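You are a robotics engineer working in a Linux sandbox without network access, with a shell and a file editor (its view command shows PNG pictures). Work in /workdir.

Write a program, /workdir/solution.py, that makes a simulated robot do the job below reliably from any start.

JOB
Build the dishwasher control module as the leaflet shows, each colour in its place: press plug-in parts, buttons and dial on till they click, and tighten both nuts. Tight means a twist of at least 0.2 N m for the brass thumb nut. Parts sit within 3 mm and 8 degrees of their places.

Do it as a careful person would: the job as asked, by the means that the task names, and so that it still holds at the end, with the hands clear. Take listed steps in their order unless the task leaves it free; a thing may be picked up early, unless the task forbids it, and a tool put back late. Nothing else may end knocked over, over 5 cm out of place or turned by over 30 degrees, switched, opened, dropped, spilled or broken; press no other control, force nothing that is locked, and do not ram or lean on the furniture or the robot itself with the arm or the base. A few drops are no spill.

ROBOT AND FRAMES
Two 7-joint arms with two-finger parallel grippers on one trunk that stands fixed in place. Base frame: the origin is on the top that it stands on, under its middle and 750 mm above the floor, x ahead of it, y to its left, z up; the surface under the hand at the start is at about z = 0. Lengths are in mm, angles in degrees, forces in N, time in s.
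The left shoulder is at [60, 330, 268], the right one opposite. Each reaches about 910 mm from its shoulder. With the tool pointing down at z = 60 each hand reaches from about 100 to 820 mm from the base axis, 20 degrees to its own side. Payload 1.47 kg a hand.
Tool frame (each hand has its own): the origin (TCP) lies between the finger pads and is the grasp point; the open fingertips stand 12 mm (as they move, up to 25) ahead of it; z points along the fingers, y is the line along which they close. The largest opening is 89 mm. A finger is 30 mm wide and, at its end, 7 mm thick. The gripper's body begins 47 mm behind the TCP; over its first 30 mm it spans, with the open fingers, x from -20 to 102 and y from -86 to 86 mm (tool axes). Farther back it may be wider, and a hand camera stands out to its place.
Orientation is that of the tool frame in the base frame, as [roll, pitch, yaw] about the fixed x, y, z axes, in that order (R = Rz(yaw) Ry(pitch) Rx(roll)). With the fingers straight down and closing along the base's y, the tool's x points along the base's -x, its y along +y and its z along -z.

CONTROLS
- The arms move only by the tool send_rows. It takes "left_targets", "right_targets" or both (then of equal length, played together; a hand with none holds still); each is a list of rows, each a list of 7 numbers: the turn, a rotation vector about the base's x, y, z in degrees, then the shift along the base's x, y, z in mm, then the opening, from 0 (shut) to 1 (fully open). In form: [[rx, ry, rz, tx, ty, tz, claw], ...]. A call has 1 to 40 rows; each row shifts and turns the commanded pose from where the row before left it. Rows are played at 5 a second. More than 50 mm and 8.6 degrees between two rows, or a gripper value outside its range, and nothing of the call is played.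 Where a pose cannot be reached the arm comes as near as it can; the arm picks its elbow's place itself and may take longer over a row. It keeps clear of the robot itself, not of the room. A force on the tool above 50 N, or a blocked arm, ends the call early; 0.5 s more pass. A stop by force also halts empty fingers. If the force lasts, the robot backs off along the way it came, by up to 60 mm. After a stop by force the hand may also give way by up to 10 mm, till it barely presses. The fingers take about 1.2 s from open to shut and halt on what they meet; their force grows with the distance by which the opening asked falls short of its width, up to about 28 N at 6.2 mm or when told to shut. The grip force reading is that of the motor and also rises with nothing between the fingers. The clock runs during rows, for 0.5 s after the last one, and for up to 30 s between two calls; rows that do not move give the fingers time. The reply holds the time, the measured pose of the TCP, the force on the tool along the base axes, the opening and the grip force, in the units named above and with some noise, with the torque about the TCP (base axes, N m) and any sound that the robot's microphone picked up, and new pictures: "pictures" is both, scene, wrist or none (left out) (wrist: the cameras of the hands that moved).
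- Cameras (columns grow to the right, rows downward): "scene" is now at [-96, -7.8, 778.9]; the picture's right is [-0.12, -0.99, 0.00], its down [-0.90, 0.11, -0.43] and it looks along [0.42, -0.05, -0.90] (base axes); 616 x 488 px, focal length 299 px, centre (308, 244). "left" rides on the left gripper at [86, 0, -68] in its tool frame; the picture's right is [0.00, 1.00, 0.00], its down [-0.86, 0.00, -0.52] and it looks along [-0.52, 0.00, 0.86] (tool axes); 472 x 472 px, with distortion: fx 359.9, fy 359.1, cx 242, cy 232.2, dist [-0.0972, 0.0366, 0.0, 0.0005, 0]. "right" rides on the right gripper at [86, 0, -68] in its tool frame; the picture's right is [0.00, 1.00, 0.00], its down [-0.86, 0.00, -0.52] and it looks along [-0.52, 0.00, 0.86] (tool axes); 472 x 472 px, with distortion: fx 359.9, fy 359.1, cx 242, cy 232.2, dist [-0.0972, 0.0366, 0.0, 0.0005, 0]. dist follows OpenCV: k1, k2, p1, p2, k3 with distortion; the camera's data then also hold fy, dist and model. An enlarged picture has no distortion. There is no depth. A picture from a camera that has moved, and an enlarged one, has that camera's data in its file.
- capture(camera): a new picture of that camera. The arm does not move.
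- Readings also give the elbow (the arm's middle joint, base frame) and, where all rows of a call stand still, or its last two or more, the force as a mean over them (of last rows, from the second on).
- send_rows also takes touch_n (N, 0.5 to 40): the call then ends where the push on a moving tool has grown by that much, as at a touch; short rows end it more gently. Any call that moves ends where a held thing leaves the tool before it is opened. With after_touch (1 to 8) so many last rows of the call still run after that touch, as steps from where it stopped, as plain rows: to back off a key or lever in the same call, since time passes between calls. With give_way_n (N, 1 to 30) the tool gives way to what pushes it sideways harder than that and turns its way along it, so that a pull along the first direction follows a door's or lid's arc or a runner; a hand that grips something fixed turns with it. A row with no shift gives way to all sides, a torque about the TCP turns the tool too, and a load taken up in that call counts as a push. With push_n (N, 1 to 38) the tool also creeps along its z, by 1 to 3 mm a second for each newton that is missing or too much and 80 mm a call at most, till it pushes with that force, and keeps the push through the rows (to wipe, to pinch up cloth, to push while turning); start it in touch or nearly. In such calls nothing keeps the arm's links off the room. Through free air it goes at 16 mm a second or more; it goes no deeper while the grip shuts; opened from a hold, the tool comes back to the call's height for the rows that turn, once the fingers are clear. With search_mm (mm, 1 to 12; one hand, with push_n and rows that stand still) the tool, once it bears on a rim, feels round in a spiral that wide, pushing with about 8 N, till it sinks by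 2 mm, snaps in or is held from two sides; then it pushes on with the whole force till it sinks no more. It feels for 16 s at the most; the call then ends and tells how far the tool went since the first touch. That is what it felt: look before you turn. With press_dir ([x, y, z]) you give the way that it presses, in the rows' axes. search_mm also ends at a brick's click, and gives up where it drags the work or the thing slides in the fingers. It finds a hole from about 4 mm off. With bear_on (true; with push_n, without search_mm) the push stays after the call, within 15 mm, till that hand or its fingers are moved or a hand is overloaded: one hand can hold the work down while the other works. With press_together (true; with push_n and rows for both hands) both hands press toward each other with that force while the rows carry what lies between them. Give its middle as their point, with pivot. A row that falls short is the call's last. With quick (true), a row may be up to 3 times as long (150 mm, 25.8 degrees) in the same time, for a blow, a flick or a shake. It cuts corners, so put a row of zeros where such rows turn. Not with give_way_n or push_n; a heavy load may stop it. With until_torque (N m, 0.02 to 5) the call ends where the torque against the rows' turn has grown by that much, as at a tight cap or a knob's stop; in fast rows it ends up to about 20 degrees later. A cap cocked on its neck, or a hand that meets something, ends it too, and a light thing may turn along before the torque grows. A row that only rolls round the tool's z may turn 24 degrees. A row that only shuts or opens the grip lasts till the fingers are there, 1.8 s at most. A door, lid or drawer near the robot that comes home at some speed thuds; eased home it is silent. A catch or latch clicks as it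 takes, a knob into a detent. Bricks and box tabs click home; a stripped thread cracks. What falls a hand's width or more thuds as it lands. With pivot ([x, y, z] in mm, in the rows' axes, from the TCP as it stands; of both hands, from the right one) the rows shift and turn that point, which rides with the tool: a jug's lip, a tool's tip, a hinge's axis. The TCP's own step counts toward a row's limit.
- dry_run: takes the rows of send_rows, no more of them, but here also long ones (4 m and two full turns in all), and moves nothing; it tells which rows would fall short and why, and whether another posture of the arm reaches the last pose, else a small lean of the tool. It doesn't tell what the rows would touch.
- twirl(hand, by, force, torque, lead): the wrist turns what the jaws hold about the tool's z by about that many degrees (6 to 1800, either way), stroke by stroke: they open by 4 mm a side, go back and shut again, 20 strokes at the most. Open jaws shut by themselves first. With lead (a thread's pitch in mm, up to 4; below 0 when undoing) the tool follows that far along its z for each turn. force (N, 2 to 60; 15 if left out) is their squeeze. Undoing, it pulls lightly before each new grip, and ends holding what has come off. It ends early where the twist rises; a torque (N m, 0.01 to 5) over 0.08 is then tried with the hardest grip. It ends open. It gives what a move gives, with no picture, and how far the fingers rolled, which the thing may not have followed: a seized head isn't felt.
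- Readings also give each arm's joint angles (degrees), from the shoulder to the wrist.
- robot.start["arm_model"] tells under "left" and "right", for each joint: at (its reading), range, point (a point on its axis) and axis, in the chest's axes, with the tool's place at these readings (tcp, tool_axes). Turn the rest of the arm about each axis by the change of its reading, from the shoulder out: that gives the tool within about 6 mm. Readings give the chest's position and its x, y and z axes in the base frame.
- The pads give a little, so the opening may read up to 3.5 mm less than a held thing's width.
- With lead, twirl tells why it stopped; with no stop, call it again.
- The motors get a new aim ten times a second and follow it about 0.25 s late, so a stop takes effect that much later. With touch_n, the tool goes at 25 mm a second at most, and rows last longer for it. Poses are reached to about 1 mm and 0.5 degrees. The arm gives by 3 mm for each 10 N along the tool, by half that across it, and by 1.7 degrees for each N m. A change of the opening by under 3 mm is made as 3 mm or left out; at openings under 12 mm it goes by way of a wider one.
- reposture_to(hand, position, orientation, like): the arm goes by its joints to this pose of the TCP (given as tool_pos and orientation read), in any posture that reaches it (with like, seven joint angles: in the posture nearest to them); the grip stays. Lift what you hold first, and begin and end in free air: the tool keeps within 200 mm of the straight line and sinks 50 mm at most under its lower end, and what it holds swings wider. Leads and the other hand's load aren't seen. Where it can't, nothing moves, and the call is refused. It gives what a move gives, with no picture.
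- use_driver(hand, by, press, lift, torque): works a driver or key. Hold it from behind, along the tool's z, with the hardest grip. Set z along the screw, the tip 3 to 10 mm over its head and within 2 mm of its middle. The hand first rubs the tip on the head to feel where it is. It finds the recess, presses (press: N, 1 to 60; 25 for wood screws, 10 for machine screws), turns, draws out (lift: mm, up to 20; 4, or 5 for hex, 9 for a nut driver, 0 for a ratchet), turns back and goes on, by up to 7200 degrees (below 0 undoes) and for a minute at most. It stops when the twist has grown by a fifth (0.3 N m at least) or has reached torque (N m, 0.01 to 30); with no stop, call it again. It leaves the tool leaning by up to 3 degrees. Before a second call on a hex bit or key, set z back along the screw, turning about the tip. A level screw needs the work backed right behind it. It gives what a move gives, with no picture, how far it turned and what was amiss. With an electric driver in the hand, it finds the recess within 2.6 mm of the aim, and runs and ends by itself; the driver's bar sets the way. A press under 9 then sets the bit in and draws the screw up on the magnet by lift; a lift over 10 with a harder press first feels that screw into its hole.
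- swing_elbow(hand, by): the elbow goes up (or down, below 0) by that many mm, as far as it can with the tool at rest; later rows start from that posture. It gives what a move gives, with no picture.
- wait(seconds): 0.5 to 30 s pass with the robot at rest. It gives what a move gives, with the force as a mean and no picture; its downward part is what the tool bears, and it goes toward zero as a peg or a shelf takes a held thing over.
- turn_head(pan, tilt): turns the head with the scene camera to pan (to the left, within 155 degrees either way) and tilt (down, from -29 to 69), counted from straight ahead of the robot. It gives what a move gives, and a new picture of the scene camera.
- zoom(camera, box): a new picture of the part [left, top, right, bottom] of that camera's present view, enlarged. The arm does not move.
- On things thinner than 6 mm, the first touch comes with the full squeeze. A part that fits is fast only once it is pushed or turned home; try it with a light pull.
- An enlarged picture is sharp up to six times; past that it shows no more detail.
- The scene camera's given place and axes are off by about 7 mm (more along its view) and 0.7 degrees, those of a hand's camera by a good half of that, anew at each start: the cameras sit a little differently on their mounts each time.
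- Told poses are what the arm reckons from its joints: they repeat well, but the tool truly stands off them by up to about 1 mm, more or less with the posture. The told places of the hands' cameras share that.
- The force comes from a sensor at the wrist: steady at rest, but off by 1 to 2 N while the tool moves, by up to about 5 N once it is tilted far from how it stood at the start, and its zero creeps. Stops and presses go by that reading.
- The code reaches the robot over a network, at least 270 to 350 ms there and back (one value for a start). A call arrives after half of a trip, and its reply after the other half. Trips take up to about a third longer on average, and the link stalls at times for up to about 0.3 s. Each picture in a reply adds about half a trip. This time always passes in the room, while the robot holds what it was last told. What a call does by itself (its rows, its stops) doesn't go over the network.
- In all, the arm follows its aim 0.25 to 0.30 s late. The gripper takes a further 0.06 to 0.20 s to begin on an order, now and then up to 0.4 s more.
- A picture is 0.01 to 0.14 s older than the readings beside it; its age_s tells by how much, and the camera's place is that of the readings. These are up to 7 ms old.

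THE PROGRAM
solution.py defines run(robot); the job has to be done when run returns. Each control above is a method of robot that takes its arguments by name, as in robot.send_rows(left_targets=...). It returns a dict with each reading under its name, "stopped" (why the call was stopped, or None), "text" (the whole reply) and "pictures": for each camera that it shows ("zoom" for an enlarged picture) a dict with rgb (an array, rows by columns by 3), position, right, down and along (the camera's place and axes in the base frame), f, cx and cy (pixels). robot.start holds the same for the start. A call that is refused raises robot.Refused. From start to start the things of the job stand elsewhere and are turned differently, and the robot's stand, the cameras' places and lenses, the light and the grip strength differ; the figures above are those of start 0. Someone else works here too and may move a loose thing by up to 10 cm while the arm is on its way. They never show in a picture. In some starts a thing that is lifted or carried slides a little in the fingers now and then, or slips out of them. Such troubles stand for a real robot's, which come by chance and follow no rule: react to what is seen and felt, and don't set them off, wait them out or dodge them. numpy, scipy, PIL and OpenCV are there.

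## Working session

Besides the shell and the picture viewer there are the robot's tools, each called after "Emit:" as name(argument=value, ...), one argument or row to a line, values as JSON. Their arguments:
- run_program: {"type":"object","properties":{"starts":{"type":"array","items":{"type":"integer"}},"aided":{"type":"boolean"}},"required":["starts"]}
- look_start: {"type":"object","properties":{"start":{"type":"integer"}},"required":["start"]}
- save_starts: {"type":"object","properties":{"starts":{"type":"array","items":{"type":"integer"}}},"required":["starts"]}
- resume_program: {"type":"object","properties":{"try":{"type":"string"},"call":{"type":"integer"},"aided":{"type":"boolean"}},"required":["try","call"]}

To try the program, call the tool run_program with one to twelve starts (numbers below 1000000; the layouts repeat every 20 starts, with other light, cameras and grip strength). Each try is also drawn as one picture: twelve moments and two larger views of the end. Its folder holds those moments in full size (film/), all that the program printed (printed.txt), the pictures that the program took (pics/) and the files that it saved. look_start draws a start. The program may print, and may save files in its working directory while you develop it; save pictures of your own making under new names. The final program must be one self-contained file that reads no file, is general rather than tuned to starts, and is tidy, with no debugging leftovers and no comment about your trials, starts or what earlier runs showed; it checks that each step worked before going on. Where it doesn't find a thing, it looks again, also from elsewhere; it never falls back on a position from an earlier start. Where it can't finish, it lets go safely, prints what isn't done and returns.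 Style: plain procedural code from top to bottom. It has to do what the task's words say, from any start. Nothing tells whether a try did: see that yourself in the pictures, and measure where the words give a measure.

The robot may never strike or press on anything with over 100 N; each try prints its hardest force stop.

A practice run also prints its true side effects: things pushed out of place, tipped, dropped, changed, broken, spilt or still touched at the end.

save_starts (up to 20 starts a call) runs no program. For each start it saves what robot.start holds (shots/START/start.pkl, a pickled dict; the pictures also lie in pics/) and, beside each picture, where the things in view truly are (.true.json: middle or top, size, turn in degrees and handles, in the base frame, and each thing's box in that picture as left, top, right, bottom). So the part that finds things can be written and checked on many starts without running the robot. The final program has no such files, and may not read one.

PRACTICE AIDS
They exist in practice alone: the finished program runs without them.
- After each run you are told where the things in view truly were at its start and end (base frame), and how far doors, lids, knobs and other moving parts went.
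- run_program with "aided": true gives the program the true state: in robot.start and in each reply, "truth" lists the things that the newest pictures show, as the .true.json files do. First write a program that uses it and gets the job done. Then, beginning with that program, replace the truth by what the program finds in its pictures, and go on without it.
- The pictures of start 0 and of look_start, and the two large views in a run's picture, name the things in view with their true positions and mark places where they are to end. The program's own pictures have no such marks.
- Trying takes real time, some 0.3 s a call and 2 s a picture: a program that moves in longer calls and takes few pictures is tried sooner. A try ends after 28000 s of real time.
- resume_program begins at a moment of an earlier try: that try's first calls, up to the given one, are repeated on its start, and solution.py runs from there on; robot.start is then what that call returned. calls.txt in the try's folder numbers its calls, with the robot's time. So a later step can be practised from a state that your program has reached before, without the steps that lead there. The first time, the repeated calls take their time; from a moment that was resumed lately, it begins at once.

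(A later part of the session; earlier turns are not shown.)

```bash
cd /workdir && cat dev/sol/b_vision.py dev/sol/c_search.py
```

```text
# ---------------------------------------------------------------------------------------------
# Pictures, and fitting shapes to them
# ---------------------------------------------------------------------------------------------

def tool_pose(hand):
    reading = STATE["reading"]
    return shift(*reading[hand + "_tool_pos"]) @ turn("xyz", reading[hand + "_orientation"])


def opening_of(hand):
    return STATE["reading"][hand + "_opening"]


def make_view(hand, picture):
    """A picture with its camera, the hand that took it, and the slopes of its colours."""
    told = shift(*picture["position"])
    axes = np.column_stack([picture["right"], picture["down"], picture["along"]])
    told[:3, :3] = Rotation.from_matrix(axes).as_matrix()
    rgb = np.asarray(picture["rgb"], np.float32)
    smooth = cv2.GaussianBlur(16 * np.sqrt(rgb), (0, 0), .7 if "dist" in picture else 1.3)
    slope_u = cv2.Sobel(smooth, cv2.CV_32F, 1, 0, scale=1 / 8)
    slope_v = cv2.Sobel(smooth, cv2.CV_32F, 0, 1, scale=1 / 8)
    grain = np.percentile(np.sqrt((slope_u ** 2 + slope_v ** 2).sum(2)), 30)
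    return dict(hand=hand, told=told, tool=tool_pose(hand), opening=opening_of(hand), screens=[], rgb=rgb,
                focal=np.array([picture["f"], picture.get("fy", picture["f"])]),
                centre=np.array([picture["cx"], picture["cy"]]) - .5,
                dist=np.array(picture.get("dist", np.zeros(5)), float),
                slope_u=slope_u, slope_v=slope_v, faint=.5 + 2.5 * grain, maps={})


def eye_of(view):
    return view["told"] @ STATE["mount"][view["hand"]]


def project(view, points):
    eye = eye_of(view)
    local = (np.asarray(points, float) - eye[:3, 3]) @ eye[:3, :3]
    flat = np.clip(local[..., :2] / np.maximum(local[..., 2:], 1), -2, 2)
    square = (flat ** 2).sum(-1, keepdims=True)
    stretch = 1 + view["dist"][0] * square + view["dist"][1] * square ** 2
    return view["centre"] + view["focal"] * flat * stretch


def on_level(view, pixel, z):
    """The point at height z that this pixel shows."""
    eye = eye_of(view)
    bent = (np.asarray(pixel, float) - view["centre"]) / view["focal"]
    flat = bent
    for _ in range(5):
        square = flat @ flat
        flat = bent / (1 + view["dist"][0] * square + view["dist"][1] * square ** 2)
    ray = eye[:3, :3] @ np.r_[flat, 1]
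    return eye[:3, 3] + ray * (z - eye[2, 3]) / ray[2]


def pixels_per_mm(view, point):
    eye = eye_of(view)
    return view["focal"][0] / max((point - eye[:3, 3]) @ eye[:3, 2], 50)


def sample(image, pixels):
    pixels = np.asarray(pixels, np.float32)
    grid = pixels.reshape(len(pixels), -1, 2)
    values = cv2.remap(image, grid, None, cv2.INTER_LINEAR, borderMode=cv2.BORDER_REPLICATE)
    return values.reshape(pixels.shape[:-1] + image.shape[2:])


def in_sight(view, points, border=3):
    """Which of the points lie in the picture and not behind the gripper."""
    pixels = project(view, points)
    inside = ((pixels > border) & (pixels < len(view["rgb"]) - 1 - border)).all(1)
    half, tip = view["opening"] / 2, tip_length(view["opening"])
    gripper = [box(0, 0, 56, 190, -100, -45), *view["screens"]]
    for side in (-1, 1):
        gripper += [box(0, side * (half + 6.5), 31, 12, -20, tip + 1),
                    box(0, side * (half + 18), 40, 36, -60, tip - 34)]
    to_tool = inverse(view["tool"])
    eye = carry(to_tool, eye_of(view)[:3, 3])
    inside[inside] = ~hidden(carry(to_tool, np.asarray(points)[inside]), eye, np.array(gripper, float))
    return inside


def visible_edges(view, shape, pose):
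    """The shape's edge points that the view shows, and their normals in the picture."""
    eye = carry(inverse(pose), eye_of(view)[:3, 3])
    points, tangents = [shape["points"]], [shape["tangents"]]
    for x, y, width, _, low, high, rounded in shape["solids"]:
        if rounded and high - low > 2 * shape["spacing"]:
            heights = np.arange(low + shape["spacing"], high - 1, shape["spacing"])
            toward = np.arctan2(eye[1] - y, eye[0] - x)
            spread = np.arccos(min(1, width / 2 / (np.hypot(eye[0] - x, eye[1] - y) + 1e-6)))
            for angle in (toward - spread, toward + spread):
                foot = x + width / 2 * np.cos(angle), y + width / 2 * np.sin(angle), 0
                points.append(np.outer(heights, (0, 0, 1)) + foot)
                tangents.append(np.tile((0, 0, 1), (len(heights), 1)))
    points, tangents = np.vstack(points), np.vstack(tangents)
    seen = in_sight(view, carry(pose, points))
    seen[seen] = ~hidden(points[seen], eye, shape["solids"])
    points, tangents = points[seen], tangents[seen]
    along = project(view, carry(pose, points + .1 * tangents)) - project(view, carry(pose, points))
    return points, along[:, ::-1] * (-1, 1) / (np.linalg.norm(along, axis=1, keepdims=True) + 1e-9)


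def edge_strength(view, across, along):
    """From 0 to 1: how clearly the colour changes across an edge rather than along it."""
    excess = np.maximum(np.sqrt((across ** 2).sum(-1)) - np.sqrt((along ** 2).sum(-1)), 0)
    return excess / (excess + view["faint"])


def edge_maps(view, blur):
    """Edge strength for eight directions, spread over so many pixels."""
    if blur not in view["maps"]:
        maps = []
        for angle in np.arange(8) * np.pi / 8:
            cos, sin = float(np.cos(angle)), float(np.sin(angle))
            strength = edge_strength(view, cos * view["slope_u"] + sin * view["slope_v"],
                                     cos * view["slope_v"] - sin * view["slope_u"])
            spread = cv2.GaussianBlur(cv2.dilate(strength, np.ones((blur, blur))), (0, 0), blur / 3)
            maps.append(np.pad(spread[1:-1, 1:-1], 1, constant_values=.1))
        view["maps"][blur] = np.array(maps)
    return view["maps"][blur]


def likely_placings(view, shape, guesses, span, step, axes):
    """Slides each guess over a grid along two axes; gives the poses that meet most edges, best first."""
    line = np.arange(-span, span + step / 2, step)
    grid = np.stack(np.meshgrid(line, line), -1).reshape(-1, 2).astype(np.float32)
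    maps = edge_maps(view, 1 + 2 * int(step * pixels_per_mm(view, guesses[0][:3, 3]) / 2))
    found = []
    for guess in guesses:
        points, normals = visible_edges(view, shape, guess)
        if len(points) < 20:
            continue
        every = 1 + len(points) // 300
        points, normals = carry(guess, points[::every]), normals[::every]
        pixels = project(view, points)
        drift = np.array([(project(view, points + axis) - pixels).ravel() for axis in axes], np.float32)
        places = (pixels + .5).astype(np.float32) + (grid @ drift).reshape(len(grid), -1, 2)
        places = places.astype(int).clip(0, maps.shape[1] - 1)
        bins = np.round(np.arctan2(normals[:, 1], normals[:, 0]) / np.pi * 8).astype(int) % 8
        scores = maps[bins, places[..., 1], places[..., 0]].mean(1)
        peaks = np.flatnonzero(scores == cv2.dilate(scores.reshape(len(line), -1), np.ones((3, 3))).ravel())
        found += [(scores[k], shift(*(grid[k] @ axes)) @ guess) for k in peaks[np.argsort(-scores[peaks])][:4]]
    return [pose for _, pose in sorted(found, key=lambda entry: -entry[0])]


def match_edges(view, shape, pose, reach):
    """Pairs the shape's visible edge points with the picture's edges within reach (mm) of them."""
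    points, normals = visible_edges(view, shape, pose)
    if len(points) < 20:
        return None
    scale = pixels_per_mm(view, carry(pose, points.mean(0)))
    reach = max(reach * scale, 1.5)
    offsets = np.linspace(-reach - 1, reach + 1, 2 * int(2 * reach + 2) + 1)
    pixels = project(view, carry(pose, points))
    line = pixels[:, None] + offsets[:, None] * normals[:, None]
    slope_u, slope_v = sample(view["slope_u"], line), sample(view["slope_v"], line)
    cos, sin = normals[:, :1, None], normals[:, 1:, None]
    across, along = cos * slope_u + sin * slope_v, cos * slope_v - sin * slope_u
    steep, strength = np.linalg.norm(across, axis=2), edge_strength(view, across, along)[:, 1:-1]
    before, here, after = steep[:, :-2], steep[:, 1:-1], steep[:, 2:]
    merit = (here >= before) & (here > after)
    merit = merit * strength * np.sqrt(here) * np.exp(-(offsets[1:-1] / reach) ** 2)
    pick = np.arange(len(points)), merit.argmax(1)
    between = .5 * (before - after)[pick] / np.minimum((before - 2 * here + after)[pick], -1e-6)
    miss = offsets[1:-1][pick[1]] + between.clip(-1, 1) * (offsets[1] - offsets[0])
    return dict(points=points, normals=normals, pixels=pixels + miss[:, None] * normals, miss=miss,
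                strength=strength[pick] * (merit[pick] > 0), reach=reach, scale=scale)


def edge_equations(view, pose, pairs):
    """The weighted misses of paired edges, the points, and how moving a point changes its miss."""
    points = carry(pose, pairs["points"])
    pixels = project(view, points)
    miss = ((pairs["pixels"] - pixels) * pairs["normals"]).sum(1)
    slope = np.stack([((project(view, points + .1 * axis) - pixels) * pairs["normals"]).sum(1) / .1
                      for axis in np.eye(3)], 1)
    weight = pairs["strength"] / np.sqrt(1 + (3 * miss / pairs["reach"]) ** 2) / 2
    return miss * weight, points, slope * weight[:, None]


def motion_columns(points, slope, origin, axes):
    return np.c_[slope @ axes, np.radians(np.cross(points - origin, slope) @ axes)]


def fit_quality(pairs):
    """From 0 to 1: the share of a shape's edges that the picture shows just where they belong."""
    if pairs is None:
        return 0
    tolerance = max(.6 * pairs["scale"], 1.2)
    return np.mean(pairs["strength"] * np.exp(-(pairs["miss"] / tolerance) ** 2))


def evidence(view, shape, pose, quality):
    """How strongly a fit speaks for a shape: long outlines count for more."""
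    return (quality - .35) * np.sqrt(len(visible_edges(view, shape, pose)[0]))


def refine(view, shape, pose, slack, axes=np.eye(3), reaches=(1.6, 1.2, .8, .8)):
    """Fits a nearly right pose, free by the slack in six directions; gives its quality and the pose."""
    slack, total = np.array(slack, float) + 1e-4, np.zeros(6)
    for reach in reaches:
        pairs = match_edges(view, shape, pose, reach)
        if pairs is None:
            return 0, pose
        for _ in range(2):
            miss, points, slope = edge_equations(view, pose, pairs)
            columns = motion_columns(points, slope, pose[:3, 3], axes)
            step = np.linalg.solve(columns.T @ columns + np.diag(slack ** -2), columns.T @ miss - total / slack ** 2)
            pose, total = nudged(pose, step, axes), total + step
    return fit_quality(match_edges(view, shape, pose, reaches[-1])), pose


def best_of(fits, otherwise):
    return max(fits, key=lambda fit: fit[0], default=(0, otherwise))


def fit_flat(view, shape, guess, span, angles=(0,), step=1., slack=(9, 9, 0, 0, 0, 5), tries=3):
    """Fits a shape that rests at a known height, within span of the guess and at one of these turns."""
    lifts = np.arange(-(slack[2] // 2), slack[2] // 2 + 1) * 2.5
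    guesses = [nudged(guess, np.r_[0, 0, lift, 0, 0, angle], np.eye(3)) for angle in angles for lift in lifts]
    placings = likely_placings(view, shape, guesses, span, step, np.eye(3)[:2])[:tries]
    return best_of([refine(view, shape, pose, slack, reaches=(1.6 * step, 1.2, .8, .8)) for pose in placings], guess)


def calibrate(hand, views, shape, poses):
    """Works out how a hand's camera sits on its mount from several views of one thing."""
    pairs = [match_edges(view, shape, pose, 1.2) for view, pose in zip(views, poses)]
    pose, total = laid_flat(poses[-1], 0), np.zeros(12)
    slack = np.array([30, 30, 1e-3, 1e-3, 1e-3, 10, 2.5, 2.5, 6, .35, .35, .35])
    for round_ in range(16):
        if round_ in (10, 13):
            pairs = [match_edges(view, shape, pose, 1.) for view in views]
        normal, pull = np.diag(slack ** -2), -total / slack ** 2
        for view, pair in zip(views, pairs):
            miss, points, slope = edge_equations(view, pose, dict(pair, reach=pair["reach"] + 30 * .5 ** round_))
            eye = eye_of(view)
            columns = np.c_[motion_columns(points, slope, pose[:3, 3], np.eye(3)),
                            -motion_columns(points, slope, eye[:3, 3], eye[:3, :3])]
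            normal, pull = normal + columns.T @ columns, pull + columns.T @ miss
        step = np.linalg.solve(normal, pull)
        pose, total = nudged(pose, step[:6], np.eye(3)), total + step
        STATE["mount"][hand] = STATE["mount"][hand] @ nudged(np.eye(4), step[6:], np.eye(3))
    return min(fit_quality(match_edges(view, shape, pose, .8)) for view in views), pose


# ---------------------------------------------------------------------------------------------
# Making out the things on the bench
# ---------------------------------------------------------------------------------------------

CELL = 2
MAP_CORNER = np.array([-100, -860])
MAP_SIZE = 460, 860
MAP_PLACES = np.indices(MAP_SIZE).transpose(1, 2, 0) * CELL + MAP_CORNER


def cells_of(points):
    """The map's rows and columns under these points."""
    cells = np.round((np.asarray(points)[..., :2] - MAP_CORNER) / CELL).astype(int)
    return cells[..., 0].clip(0, MAP_SIZE[0] - 1), cells[..., 1].clip(0, MAP_SIZE[1] - 1)


def distances_from(place):
    return np.linalg.norm(MAP_PLACES - place[:2], axis=2)


def round_kernel(radius):
    return cv2.getStructuringElement(cv2.MORPH_ELLIPSE, (2 * round(radius / CELL) + 1,) * 2)


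def grown(image, radius):
    return cv2.dilate(image.astype(np.float32), round_kernel(radius))


def depth_inside(region):
    return cv2.distanceTransform(region.astype(np.uint8), cv2.DIST_L2, 3) * CELL


def onto_map(view, image, z):
    """An image of this view as it lies on the level z, and which cells of the map it shows."""
    points = np.insert(MAP_PLACES.reshape(-1, 2), 2, z, axis=1)
    seen = in_sight(view, points).reshape(MAP_SIZE)
    values = sample(image, project(view, points).reshape(*MAP_SIZE, 2))
    return values, cv2.erode(seen.astype(np.uint8), round_kernel(8)) > 0


def peaks_of(values, spacing, least):
    """Cells whose values stand above their surroundings, the highest first."""
    cells = np.argwhere((values == cv2.dilate(values, round_kernel(spacing))) & (values > least))
    return cells[np.argsort(-values[tuple(cells.T)])]


def height_map(things):
    """A map of the tops of these things."""
    angles = np.radians(np.arange(0, 360, 30))
    rims = np.array([(1, 1), (1, -1), (-1, 1), (-1, -1)]), np.c_[np.cos(angles), np.sin(angles)]
    hulls = [carry(thing["pose"], [(x + a * width / 2, y + b * depth / 2, z)
                                   for a, b in rims[rounded] for z in (low, high)])
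             for thing in things for x, y, width, depth, low, high, rounded in spec_of(thing["name"])["solids"]]
    heights = np.zeros(MAP_SIZE, np.float32)
    for corners in sorted(hulls, key=lambda corners: corners[:, 2].max()):
        outline = np.round((corners[:, :2] - MAP_CORNER)[:, ::-1] / CELL * 16).astype(np.int32)
        cv2.fillConvexPoly(heights, cv2.convexHull(outline), corners[:, 2].max(), shift=4)
    return heights


def support_under(place):
    """The height of what a thing at this place rests on."""
    half = np.array(LARGE["tray"]["size"]) / 2
    offsets = [carry(inverse(tray["pose"]), [*place[:2], 0])[:2] for tray in STATE["trays"]]
    return TRAY_TOP if any((np.abs(offset) < half).all() for offset in offsets) else 0


def hsv_of(rgb):
    hue, saturation, brightness = np.moveaxis(cv2.cvtColor(rgb.reshape(1, -1, 3), cv2.COLOR_RGB2HSV), 2, 0)
    return [channel.reshape(rgb.shape[:-1]) for channel in (wrap(hue), saturation, brightness)]


def has_colour(name, rgb):
    ranges = COLOURS[name.split()[0]]
    return np.all([(low <= value) & (value <= high) for value, (low, high) in zip(hsv_of(rgb), ranges)], 0)


def likeness(name, view):
    """From 0 to 1: how far each pixel has the colour of this large thing's border."""
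    hue, saturation, brightness = hsv_of(view["rgb"])
    dark = (2.2 - 2.5 * brightness / np.percentile(brightness, 85)).clip(0, 1)
    if name == "board":
        return (hue > 95) & (hue < 175) & (saturation > .3)
    if name == "tray":
        return np.where((hue > 10) & (hue < 50) & (saturation > .35), 1, dark / 2)
    return dark * (saturation < .35)


def rough_places(name, views):
    """Scores and poses at which a rectangle of a large thing's size and colour stands out."""
    total, count = np.zeros((2, *MAP_SIZE), np.float32)
    for view in views:
        values, seen = onto_map(view, likeness(name, view).astype(np.float32), 25 if name == "fascia" else 10)
        total, count = total + values * seen, count + seen
    share = np.where(count > 0, total / np.maximum(count, 1), .3).astype(np.float32)
    offsets = np.indices((201, 201)).transpose(1, 2, 0) * CELL - 100 * CELL
    half, angles, scores = np.array(LARGE[name]["size"]) / 2, np.arange(0, 180, 3), []
    for angle in angles:
        beyond = (np.abs(offsets @ turn("z", angle)[:2, :2]) - half).max(2)
        inside, around = (beyond < 0) & (beyond > -14), (beyond > 0) & (beyond < 14)
        scores.append(cv2.filter2D(share, -1, inside / inside.sum() - around / around.sum()))
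    scores = np.array(scores)
    cells = [(i, j) for i, j in peaks_of(scores.max(0), 100, .25) if abs(MAP_PLACES[i, j, 1]) < 620]
    return [(scores[:, i, j].max(), shift(*MAP_PLACES[i, j], 0) @ turn("z", angles[scores[:, i, j].argmax()]))
            for i, j in cells[:3]]


def fit_large(name, views, guess, span, lift=0):
    """Fits a large thing, either way round, in the view that shows most of it."""
    shape = shape_of(name)
    view = max(views, key=lambda view: in_sight(view, carry(guess, shape["points"])).sum())
    return best_of([fit_flat(view, shape, guess @ turn("z", way), span, (-2, -1, 0, 1, 2), 1.5, (9, 9, lift, 0, 0, 5), 6)
                    for way in (0, 180)], guess)


def find_large(name, views):
    """The pose of a large thing, or None."""
    fits = []
    for score, guess in rough_places(name, views):
        guess = raised(guess, 0 if name == "unit" else support_under(guess[:3, 3]))
        quality, pose = fit_large(name, views, guess, 12, 2 if STATE["calibrated"] else 8)
        fits.append((score * quality, pose))
    merit, pose = best_of(fits, None)
    return pose if merit > .22 else None


def enclosure(view):
    """For each pixel, the weakest of the edges that it meets within a part's width all round."""
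    weakest = np.inf
    for angle in np.radians(np.arange(0, 360, 22.5)):
        cos, sin = float(np.cos(angle)), float(np.sin(angle))
        ray = cv2.line(np.zeros((41, 41), np.uint8), (20 + round(2 * cos), 20 + round(2 * sin)),
                       (20 + round(17 * cos), 20 + round(17 * sin)), 1)
        slope = np.linalg.norm(cos * view["slope_u"] + sin * view["slope_v"], axis=2)
        weakest = np.minimum(weakest, cv2.dilate(slope, ray).clip(0))
    return np.sqrt(weakest)


def blob_scores(views):
    """A map of how clearly every view shows a small closed outline at each place."""
    closed = np.full(MAP_SIZE, np.inf, np.float32)
    for view in views:
        values, seen = onto_map(view, cv2.GaussianBlur(enclosure(view), (0, 0), 2), 14)
        view["remoteness"] = np.where(seen, distances_from(eye_of(view)[:3, 3]), np.inf)
        closed[seen] = np.minimum(closed[seen], values[seen])
    closed[np.isinf(closed)] = 0
    return cv2.GaussianBlur(closed, (0, 0), 1.5)


def clutter_map(views, known):
    """Where the views don't show bare bench: other things of any height, and what lies beyond."""
    bare, shown = np.zeros((2, *MAP_SIZE), bool)
    for view in views:
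        slope = np.sqrt((view["slope_u"] ** 2 + view["slope_v"] ** 2).sum(2))
        values, seen = onto_map(view, slope / (1.5 + view["faint"]), 0)
        edges = cv2.dilate((values > 1).astype(np.uint8), round_kernel(5)) > 0
        _, patches = cv2.connectedComponents((seen & (known | ~edges)).astype(np.uint8), connectivity=4)
        bare |= np.isin(patches, patches[known & seen]) & (patches > 0)
        shown |= seen
    near_robot = MAP_PLACES[..., 0] < 300
    _, patches, sizes, _ = cv2.connectedComponentsWithStats((~bare & (shown | ~near_robot)).astype(np.uint8))
    large = sizes[:, 2:4].max(1) * CELL > 80
    return large[patches] & (patches > 0)


def rest_poses(name, place):
    """The ways in which a small part can rest at this place."""
    width, depth, height = spec_of(name)["size"]
    ways = [(height, np.eye(4)), (depth, turn("x", 90))]
    if not is_round(name):
        ways.append((width, turn("y", 90)))
    if not spec_of(name)["marked"]:
        ways.append((height, turn("x", 180)))
    return [shift(*place[:2], support_under(place) + tall / 2) @ way for tall, way in ways]


def fit_resting(view, name, rest, span):
    """Fits a small part that rests in this way, at any turn."""
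    spec, on_end = spec_of(name), abs(rest[2, 2]) > .7
    spins = on_end and is_round(name)
    angles = (0,) if spins else np.arange(0, 180 if on_end or spec["marked"] else 360, 160 / max(spec["size"]))
    return fit_flat(view, shape_of(name), rest, span, angles, slack=(9, 9, .5, 1, 1, 0 if spins else 9))


def fit_leaning(view, name, pose):
    """Fits a small part that is propped up on something, near this pose."""
    guesses = [nudged(pose, np.r_[0, 0, lean / 8, lean * np.cos(way), lean * np.sin(way), 0], np.eye(3))
               for lean in (12, 24) for way in np.arange(0, 6.2, np.pi / 4)]
    placings = likely_placings(view, shape_of(name), guesses, 6, 1, np.eye(3)[:2])[:4]
    return best_of([refine(view, shape_of(name), start, (9, 9, 2, 9, 9, 9)) for start in placings], pose)


def upper_colours(view, name, pose):
    """Colours from round the face that a part turns upward."""
    half = np.array(spec_of(name)["size"]) / 2
    up = np.abs(pose[2, :3]).argmax()
    angles = np.radians(np.arange(0, 360, 10))
    ring = np.insert(np.c_[np.cos(angles), np.sin(angles)], up, 0, axis=1)
    if is_round(name):
        points = ring * half * (.7 if up == 2 else .4)
    else:
        points = ring / np.abs(ring).max(1, keepdims=True) * (half - 1.1)
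    points[:, up] = np.sign(pose[2, up]) * (half[up] - .3)
    return sample(view["rgb"], project(view, carry(pose, points)))


def right_way_round(view, name, pose):
    """The pose with its ends changed over if the mark, or its absence, on the nearer end says so."""
    spec = spec_of(name)
    if not spec["marked"]:
        return pose
    end = 1 if carry(inverse(pose), eye_of(view)[:3, 3])[2] > 0 else -1
    grid = (np.indices((21, 21)).reshape(2, -1).T - 10) / 10 * .82
    reach = np.linalg.norm(grid, axis=1) if is_round(name) else np.abs(grid).max(1)
    points = np.c_[grid * spec["size"][:2] / 2, np.full(len(grid), spec["size"][2] / 2 * end)]
    tones = 16 * np.sqrt(sample(cv2.GaussianBlur(view["rgb"], (0, 0), 2), project(view, carry(pose, points))))
    unlike = np.linalg.norm(tones - np.median(tones[(reach > .7) & (reach < .85)], 0), axis=1)
    has_mark = np.percentile(unlike[reach < .65], 93) > 34
    return pose if has_mark == (end == spec["marked"]) else pose @ turn("x", 180)


def identify(view, place, names, span):
    """The part of one of these names that the view shows within span of the place, or None."""
    around = np.c_[(np.indices((17, 17)).reshape(2, -1).T - 8) * 1.5 + place[:2], np.full(289, 15)]
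    colours = sample(view["rgb"], project(view, around))
    names = [name for name in names if has_colour(name, colours).sum() > 12]
    found = []
    for kind in {name.split()[-1] for name in names}:
        for rest in rest_poses(kind, place):
            quality, pose = fit_resting(view, kind, rest, span)
            colours = upper_colours(view, kind, pose)
            found += [dict(name=name, pose=pose, quality=quality, merit=evidence(view, shape_of(kind), pose, quality))
                      for name in names if name.endswith(kind) and has_colour(name, colours).mean() > .7]
    found.sort(key=lambda thing: -thing["merit"])
    for thing in found[:2] if found and found[0]["quality"] < .62 else []:
        quality, pose = fit_leaning(view, thing["name"], thing["pose"])
        if quality > found[0]["quality"] + .1:
            found[0] = dict(thing, pose=pose, quality=quality)
    if not found or found[0]["quality"] < .5:
        return None
    return dict(found[0], pose=right_way_round(view, found[0]["name"], found[0]["pose"]))
```

```bash
cd /workdir && cat dev/sol/d_reach.py dev/sol/f_stock.py dev/sol/i_run.py dev/sol/z_debug.py
```

```text
# ---------------------------------------------------------------------------------------------
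# Choosing poses that the arms reach and that have room
# ---------------------------------------------------------------------------------------------

ELBOW_SIDES = np.array([0, 60, -60, 120, -120, 180, -180, 230, -230])
JOINT_MARGINS = np.array([25, 20, 30, 12, 30, 20, 25])
HOVER = 85
CLUTTER_HEIGHT = 290
BARRED = 100


def shoulder_of(hand):
    return carry(STATE["chest"], STATE["arms"][hand]["point"][0])


def joints_of(hand):
    return np.array(STATE["reading"][hand + "_joint angles"], float)


def arm_frames(hand, joints):
    """For rows of joint angles: the tool's poses, and the joints' places and axes."""
    model, frames, places, axes = STATE["arms"][hand], np.tile(STATE["chest"], (len(joints), 1, 1)), [], []
    for point, axis, angles in zip(model["point"], model["axis"], (joints - model["at"]).T):
        places.append(frames[:, :3] @ np.r_[point, 1])
        axes.append(frames[:, :3, :3] @ axis)
        step = np.tile(np.eye(4), (len(joints), 1, 1))
        step[:, :3, :3] = Rotation.from_rotvec(np.outer(angles, axis), degrees=True).as_matrix()
        step[:, :3, 3] = point - step[:, :3, :3] @ point
        frames = frames @ step
    tool = shift(*model["tcp"])
    tool[:3, :3] = np.transpose(model["tool_axes"])
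    return frames @ tool, np.stack(places, 1), np.stack(axes, 1)


def wrist_offsets(hand, tools):
    return tools[:, :3, 3] - 200 * tools[:, :3, 2] - shoulder_of(hand)


def solve_arm(hand, tools, joints, sides=None):
    """Joint angles for these tool poses, with the elbow so far to the side, and what each falls short by."""
    across = np.cross((0, 0, 1), wrist_offsets(hand, tools))
    across /= np.linalg.norm(across, axis=1, keepdims=True)
    for _ in range(30):
        now, places, axes = arm_frames(hand, joints)
        side = ((places[:, 3] - shoulder_of(hand)) * across).sum(1)
        sides = side if sides is None else sides
        miss = np.c_[(tools - now)[:, :3, 3], 200 * np.radians(turn_between(now, tools)), .3 * (sides - side)]
        swing = np.cross(axes, places[:, 3:4] - places) @ across[:, :, None] * (np.arange(7) < 3)[:, None]
        slopes = np.concatenate([np.cross(axes, now[:, None, :3, 3] - places), 200 * axes, .3 * swing], 2)
        normal = slopes @ slopes.transpose(0, 2, 1) + 50 * np.eye(7)
        step = np.degrees(np.linalg.solve(normal, slopes @ miss[..., None]))[..., 0]
        joints = joints + step * 15 / np.maximum(np.abs(step).max(1, keepdims=True), 15)
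    return joints, np.linalg.norm(miss[:, :6], axis=1)


def room_maps(leaving=None):
    """What the hands keep clear of: known heights, the same with a margin, and depth into the clutter."""
    things = [thing for thing in STATE["things"] + STATE["trays"] if thing is not leaving]
    if STATE["unit"] is not None:
        things.append(dict(name="unit", pose=STATE["unit"]))
    heights = height_map(things)
    for place, radius, top in [(np.zeros(2), 35, 800)] + [(shoulder_of(hand), 55, 330) for hand in HANDS]:
        heights[distances_from(place) < 66] = 20
        heights[distances_from(place) < radius] = top
    return dict(heights=heights, close=grown(heights, 2), wide=grown(heights, 10) + 4,
                clutter=depth_inside(grown(depth_inside(STATE["clutter"]) > 10, 26) > 0))


def block_points(low, high, spacing):
    lines = [np.linspace(a, b, int(np.ceil(abs(b - a) / spacing)) + 1) for a, b in zip(low, high)]
    return np.stack(np.meshgrid(*lines), -1).reshape(-1, 3)


@lru_cache
def hand_points(width, gap):
    """Points through the fingers, as they open from this width by the gap a side, and through the rest."""
    inner, outer, tip = width / 2, width / 2 + gap, tip_length(width)
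    finger = np.vstack([block_points((-15, inner, tip - back), (15, outer + 7 + back / 6, tip - back), 4)
                        for back in (0, 10, 20)])
    wrist = block_points((-55, -55, -150), (55, 55, -78), 16)
    body = [block_points((-20, -outer - 30, -77), (20, outer + 30, tip - 34), 16),
            block_points((20, -22, -95), (110, 22, -50), 16), wrist[np.hypot(*wrist[:, :2].T) < 58]]
    return np.vstack([finger, finger * (1, -1, 1)]), np.vstack(body)


def crowding(room, points, heights="wide"):
    """The cost of having these points, or each row of them, where they are."""
    cells = cells_of(points)
    intrusion = (room["clutter"][cells] * (points[..., 2] < CLUTTER_HEIGHT)).max(-1)
    intrusion = np.maximum(intrusion - 10 * (heights == "close"), 0)
    return BARRED * (points[..., 2] < room[heights][cells]).any(-1) + np.minimum(intrusion ** 2 / 8, 50 + intrusion / 4)


def hand_crowding(room, tool, width, gap):
    fingers, body = hand_points(round(width), gap)
    return max(crowding(room, carry(tool, fingers), "close"), crowding(room, carry(tool, body)))


def link_points(places):
    """Points round the lower forearm and the wrist, for rows of joint places."""
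    middles = [places[:, 5] + share * (places[:, end] - places[:, 5]) for end, share in product((3, 6), (0, .2, .4))]
    around = np.array([(40, 0, -20), (-40, 0, -20), (0, 40, -20), (0, -40, -20), (0, 0, -55)])
    return (np.stack(middles, 1)[:, :, None] + around).reshape(len(places), -1, 3)


def postures(hand, tools, room, hover):
    """For each tool pose, the cost of the best posture for it and for hovering over it, and the latter."""
    model, count = STATE["arms"][hand], len(ELBOW_SIDES)
    sense, (lowest, highest) = model["axis"][0][2], np.transpose(model["range"])
    bearings = heading(wrist_offsets(hand, tools).T)
    joints = np.repeat([(sense * bearing, -25, 0, 140, 0, 60, sense * wrap(bearing - azimuth_of(tool)))
                        for bearing, tool in zip(bearings, tools)], count, 0)
    sides = np.tile(ELBOW_SIDES, len(tools))
    costs = np.abs(sides) / 60
    for lift in (0, hover):
        joints, short = solve_arm(hand, raised(np.repeat(tools, count, 0), lift), joints, sides)
        if lift == 0:
            joints[:, 6] = wrap(joints[:, 6])
            costs += crowding(room, link_points(arm_frames(hand, joints)[1]))
        margins = np.minimum(joints - lowest, highest - joints)
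        costs += (np.maximum(JOINT_MARGINS - margins, 0) ** 2).sum(1) / 80 + BARRED * (margins.min(1) < 2) + 10 * short
    costs += np.abs(joints - joints_of(hand)).sum(1) / 150
    best = costs.reshape(-1, count).argmin(1) + count * np.arange(len(tools))
    return costs[best], joints[best]


def cheapest(hand, options, room, best=None):
    """Of options with a tool pose, a width, a gap and a cost, the one that costs least all told."""
    best, rated = best or dict(cost=BARRED), []
    for option in options:
        if option["cost"] >= best["cost"]:
            continue
        tool = option["tool"]
        failures = sum(who == hand and alike(raised(tool, (pose - tool)[2, 3]), pose, 15, 20)
                       for who, pose in STATE["failures"])
        stretch = max(0, np.linalg.norm(wrist_offsets(hand, tool[None])) - 620) / 8
        cost = option["cost"] + 15 * failures + stretch + hand_crowding(room, tool, option["width"], option["gap"])
        rated.append(dict(option, hand=hand, cost=cost))
    rated.sort(key=lambda option: option["cost"])
    while rated and rated[0]["cost"] < best["cost"] - 2:
        batch, rated = rated[:24], rated[24:]
        for option, cost, joints in zip(batch, *postures(hand, np.array([o["tool"] for o in batch]), room, HOVER)):
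            if option["cost"] + cost < best["cost"]:
                best = dict(option, cost=option["cost"] + cost, joints=joints)
    return best
# ---------------------------------------------------------------------------------------------
# Taking stock
# ---------------------------------------------------------------------------------------------

STATIONS = {"right": (-160, -380, -600), "left": (500, 270, 60)}
STATION_SHIFTS = (0, 0), (-45, 60), (40, -60)


def survey():
    """Pictures of the bench from above, from other places each time."""
    x, y = STATION_SHIFTS[STATE["surveys"] % len(STATION_SHIFTS)]
    STATE["surveys"] += 1
    views = []
    for hand, stations in STATIONS.items():
        for station in stations:
            visit(hand, shift(345 + x, station + y, 420) @ pointing(0, 28) @ shift(*-CAMERA_PLACE))
            if opening_of(hand) < FULL_OPENING - 5:
                set_jaws(hand, FULL_OPENING)
            views.append(photograph(hand))
    return views


def unit_close_ups(hand, azimuth):
    """Enlarged pictures of the unit's two ends, with the camera toward this azimuth."""
    visit(hand, looking_at(STATE["unit"][:3, 3], azimuth, 15, 340) @ shift(20, 0, 0))
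    return [close_up(hand, carry(STATE["unit"], (x, 0, 15)), 200) for x in (-80, 80)]


def calibrate_on_housing(hand):
    """Views the empty housing from three sides, which also tells which way round it stands."""
    outward = heading(STATE["unit"][:3, 3] - shoulder_of(hand))
    views = [view for angle in (-80, 0, 80) for view in unit_close_ups(hand, outward + angle)]
    shape, studs = shape_of("housing"), make_shape(STUD_SOLIDS, 2)
    for span, lift_slack in ((12, 8), (4, 2), (3, 2)):
        fits = [fit_flat(view, shape, STATE["unit"], span, (-1, 0, 1), 1, (9, 9, lift_slack, .5, .5, 5), 8)
                for view in views]
        way = max((0, 180), key=lambda way: sum(fit_quality(match_edges(view, studs, pose @ turn("z", way), 1.5))
                                                for view, (_, pose) in zip(views, fits)))
        quality = min(quality for quality, _ in fits)
        if quality > .3:
            quality, STATE["unit"] = calibrate(hand, views, shape, [pose @ turn("z", way) for _, pose in fits])
    if quality < .45:
        STATE["mount"][hand] = np.eye(4)
        raise Setback("the housing wasn't seen clearly")


def measure_unit(hand, azimuth):
    """Sets the unit's pose by where its two studs are seen."""
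    studs = []
    for view, (x, y) in zip(unit_close_ups(hand, azimuth), STUDS):
        quality, pose = fit_flat(view, shape_of("unit"), STATE["unit"], 6, (-1.5, 0, 1.5))
        if quality < .4:
            STATE["stale"] = True
            raise Setback("the housing isn't where it was")
        studs.append(carry(pose, (x, y, 0)))
    STATE["unit"] = (shift(*np.mean(studs, 0)) @ turn("z", heading(studs[1] - studs[0]))
                     @ shift(*-np.mean(STUDS, 0), 0))


def missing_names():
    """The things still to be fitted whose places aren't known."""
    return list(Counter(step[0] for step in STATE["steps"]) - Counter(thing["name"] for thing in STATE["things"]))


def find_parts(views):
    """Takes a close look at each small outline, the clearest first, until no part is missing."""
    scores = np.maximum(*[blob_scores([view for view in views if view["hand"] == hand]) for hand in HANDS])
    nearest = np.argmin([view["remoteness"] for view in views], 0)
    scores[grown(depth_inside(STATE["clutter"]) > 24, 24) > 0] /= 2
    scores[grown(height_map(STATE["things"] + [dict(name="unit", pose=STATE["unit"])]), 4) > 0] = 0
    for least, index in product((2.6, 2, 1.6), reversed(range(len(views)))):
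        hand = views[index]["hand"]
        while any(map(is_small, missing_names())) and scores[nearest == index].max(initial=0) > least:
            place = MAP_PLACES.reshape(-1, 2)[(scores * (nearest == index)).argmax()]
            visit(hand, views[index]["tool"])
            names = [name for name in missing_names() if is_small(name)]
            thing = identify(close_up(hand, np.r_[place, 14], 80), place, names, 8)
            scores[distances_from(place) < (5 if thing else 12)] = 0
            if thing and all(apart(thing["pose"], other["pose"]) > 10 for other in STATE["things"]):
                STATE["things"].append(thing)
                scores[grown(height_map([thing]), 6) > 0] = 0


def take_stock():
    """Finds the housing, the trays, whatever else stands about, and the things that are missing."""
    STATE["stale"] = True
    views = survey()
    unit = find_large("unit", views)
    if unit is None:
        raise Setback("the housing wasn't found")
    if STATE["calibrated"] and unit[:3, 0] @ STATE["unit"][:3, 0] < 0:
        unit = unit @ turn("z", 180)
    STATE["unit"] = laid_flat(unit, 0)
    if not STATE["calibrated"]:
        for hand in HANDS:
            calibrate_on_housing(hand)
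        STATE["calibrated"] = True
    STATE["trays"] = STATE["trays"] or [dict(name="tray", pose=fit_large("tray", views, guess, 3)[1])
                                        for score, guess in rough_places("tray", views) if score > .45]
    STATE["things"] = [thing for thing in STATE["things"] if is_small(thing["name"])]
    for name in missing_names():
        pose = None if is_small(name) else find_large(name, views)
        if pose is not None:
            STATE["things"].append(dict(name=name, pose=pose))
    known = height_map(STATE["things"] + STATE["trays"] + [dict(name="unit", pose=STATE["unit"])])
    STATE["clutter"] = clutter_map(views, grown(known, 16) > 0)
    find_parts(views)
    for thing in STATE["things"]:
        STATE["clutter"] &= grown(height_map([thing]), 22) == 0
    for place in (np.zeros(2), *map(shoulder_of, HANDS)):
        STATE["clutter"] &= distances_from(place) > 150
    STATE["stale"] = False
# ---------------------------------------------------------------------------------------------
# The job
# ---------------------------------------------------------------------------------------------

ROUNDS_PER_STEP = 10


def begin(robot):
    start = robot.start
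    chest = shift(*start["chest position"])
    chest[:3, :3] = np.transpose(start["chest axes"])
    STATE.clear()
    STATE.update(robot=robot, reading=start, arms=start["arm_model"], chest=chest, out=set(HANDS), load=None,
                 claw=dict.fromkeys(HANDS, 1.), mount={hand: np.eye(4) for hand in HANDS}, calibrated=False,
                 unit=None, built=dict(LARGE["housing"]), things=[], trays=[], clutter=MAP_PLACES[..., 0] > 400,
                 stale=True, surveys=0, steps=list(STEPS), failures=[], faults=[], clicked=False)
    STATE["lens"] = {hand: make_view(hand, start["pictures"][hand]) for hand in HANDS}
    for hand, lens in STATE["lens"].items():
        lens["on_tool"] = inverse(lens["tool"]) @ lens["told"]
        glide(hand, at_level(tool_pose(hand), 340))


def work_on(step):
    """One round of work on a step: fits its thing, or gets it nearer to where it can be fitted."""
    name = step[0]
    if STATE["load"]:
        set_down()
    if STATE["stale"] or all(thing["name"] != name for thing in STATE["things"]):
        take_stock()
    things = [thing for thing in STATE["things"] if thing["name"] == name]
    if not things:
        STATE["things"] = []
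        raise Setback(f"the {name} wasn't found")
    thing = min(things, key=lambda thing: lean_of(thing["pose"]))
    STATE["handicaps"] = seating_handicaps(step) if is_small(name) else dict.fromkeys(HANDS, 0)
    if not is_small(name):
        grip = plan_next_grip(thing, step)
        measure_unit(grip["hand"], azimuth_of(grip["seating"]["tool"]))
    grip = hover_over(thing, step)
    take(grip)
    if grip["aim"] != "fit":
        set_down()
    elif not is_small(name):
        lay_in(step)
    elif name == "nut":
        screw_on(step)
    else:
        press_in(step)


def attempt(action, *arguments):
    try:
        action(*arguments)
    except (Setback, STATE["robot"].Refused) as trouble:
        print(f"Setback: {trouble}")


def run(robot):
    begin(robot)
    rounds = Counter()
    while STATE["steps"] and rounds[STATE["steps"][0]] < ROUNDS_PER_STEP:
        rounds[STATE["steps"][0]] += 1
        attempt(work_on, STATE["steps"][0])
    for _ in range(3):
        if STATE["load"]:
            attempt(set_down)
    for hand in list(STATE["out"]):
        attempt(park, hand)
    undone = STATE["faults"] + [f"the {step[0]} isn't fitted" for step in STATE["steps"]]
    print("Not done: " + "; ".join(undone) if undone else "The module is built.")


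# ---- dev only
import time as _time, pickle as _pickle, builtins as _b, traceback as _tb
np.set_printoptions(precision=1, suppress=True, linewidth=250)
def log(*a):
    with open("log.txt", "a") as f: f.write(f"{STATE.get('reading', {}).get('clock', 0):7.1f} " + " ".join(str(x) for x in a) + "\n")
def print(*a):
    log("PRINT", *a); _b.print(round(STATE["reading"]["clock"]), *a)
def _pt(T): return f"{T[:3, 3]} az{azimuth_of(T):.0f} t{tilt_of(T):.1f}"
def _pp(T): return f"{T[:3, 3]} yaw{heading(T[:3, 0]):.1f} lean{lean_of(T):.1f}"
def _tw(T): return np.r_[T[:3, 3], Rotation.from_matrix(T[:3, :3]).as_rotvec(degrees=True)]
_N = [0]; _PICS = []
_call = call
def call(control, **a):
    _N[0] += 1
    try: r = _call(control, **a)
    except Exception as e:
        log(f"#{_N[0]}", control, "EXC", type(e).__name__, str(e)[:200], {k: np.round(v) for k, v in a.items() if k in ("position", "like")}); raise
    h = a.get("hand") or ("left" if "left_targets" in a else "right" if "right_targets" in a else None)
    if h:
        o = {k: v for k, v in a.items() if k in ("touch_n", "push_n", "search_mm", "until_torque")}
        extra = f"j{np.round(joints_of(h))} like{np.round(a['like'])}" if "like" in a else f"F{r[h + '_force']} Tz{r[h + '_wrist_torque'][2]}"
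        log(f"#{_N[0]}", h[0], control[:4], len(a.get(h + "_targets", [])), o or "", _pt(tool_pose(h)), extra, "o", r[h + "_opening"], r.get("heard") or "", "STOP " + r["stopped"][:75] if r["stopped"] else "")
    for c in r.get("pictures", {}).values():
        c = dict(c); c["rgb"] = cv2.imencode(".jpg", c["rgb"], [cv2.IMWRITE_JPEG_QUALITY, 97, cv2.IMWRITE_JPEG_SAMPLING_FACTOR, cv2.IMWRITE_JPEG_SAMPLING_FACTOR_444])[1]
        st = {k: STATE[k] for k in ("mount", "unit", "trays", "load", "steps", "calibrated", "things")}
        with open("pics.pkl", "ab") as f: _pickle.dump((_N[0], a["camera"], {k: v for k, v in STATE["reading"].items() if k not in ("pictures", "text", "arm_model")}, c, st), f)
        log(f"#{_N[0]}", control, a["camera"])
    return r
def _spy(name, show):
    f = globals()[name]
    def g(*a, **k):
        t = _time.process_time(); r = f(*a, **k); s = show(r, *a, **k)
        if s: log("   ", name, s, f"({_time.process_time() - t:.1f}s)")
        return r
    globals()[name] = g
_spy("identify", lambda r, v, p, *a: f"{np.round(p[:2])} -> " + (f"{r['name']} q{r['quality']:.2f} {_pp(r['pose'])}" if r else "None"))
_spy("find_large", lambda r, n, v: f"{n} " + (_pp(r) if r is not None else "None"))
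_spy("calibrate", lambda r, h, *a: f"{h} q{r[0]:.2f} {_pp(r[1])} mount {_tw(STATE['mount'][h])}")
_spy("plan_grip", lambda r, t, *a: f"{t['name']} cost {r['cost']:.1f} " + (f"{r['hand']} {r['aim']} gap{r['gap']} {_pt(r['tool'])}" if "hand" in r else ""))
_spy("plan_setting_down", lambda r, l: f"cost {r['cost']:.1f} " + (_pt(r["tool"]) if "hand" in r else ""))
_spy("measure_unit", lambda r, *a: _pp(STATE["unit"]))
_spy("add_to_unit", lambda r, s: f"DONE {s} clicked {STATE['clicked']}")
_spy("seated_tool", lambda r, *a: _pt(r))
_Q = []
_fit_flat = fit_flat
def fit_flat(*a, **k):
    r = _fit_flat(*a, **k); _Q.append(r[0]); return r
_refine = refine; _R = []
def refine(*a, **k):
    r = _refine(*a, **k); _R.append(r); return r
_check_hold = check_hold
def check_hold(view):
    _R.clear(); old = STATE["load"]["hold"]
    try: _check_hold(view)
    finally:
        d = lambda p: _tw(inverse(view["tool"]) @ p @ inverse(old) @ shift(*old[:3, 3])) - np.r_[old[:3, 3], 0, 0, 0]
        s = best_of(_R[1:], _R[0][1]); log("    check_hold", STATE["load"]["name"], f"q{_R[0][0]:.2f}", d(_R[0][1]), f"slid q{s[0]:.2f}", d(s[1]))
_check_seat = check_seat
def check_seat(view, step):
    old = seat_of(step)
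    try: _check_seat(view, step)
    finally: log("    check_seat", step[0], f"q{_Q[-1]:.2f}", _tw(inverse(old) @ seat_of(step))[[0, 1, 5]])
_spy("look_again", lambda r, h, t, e: None if is_small(t["name"]) else f"{t['name']} q{_Q[-1]:.2f} {_pp(t['pose'])}")
_work_on = work_on
def work_on(step):
    log("== ROUND", step)
    if STOP_AT and step[0] == STOP_AT: raise KeyboardInterrupt
    _work_on(step)
_run = run
STOP_AT = None
def run(robot):
    try: _run(robot)
    except KeyboardInterrupt: pass
    except Exception: log(_tb.format_exc()); _b.print(_tb.format_exc()[-600:])
```

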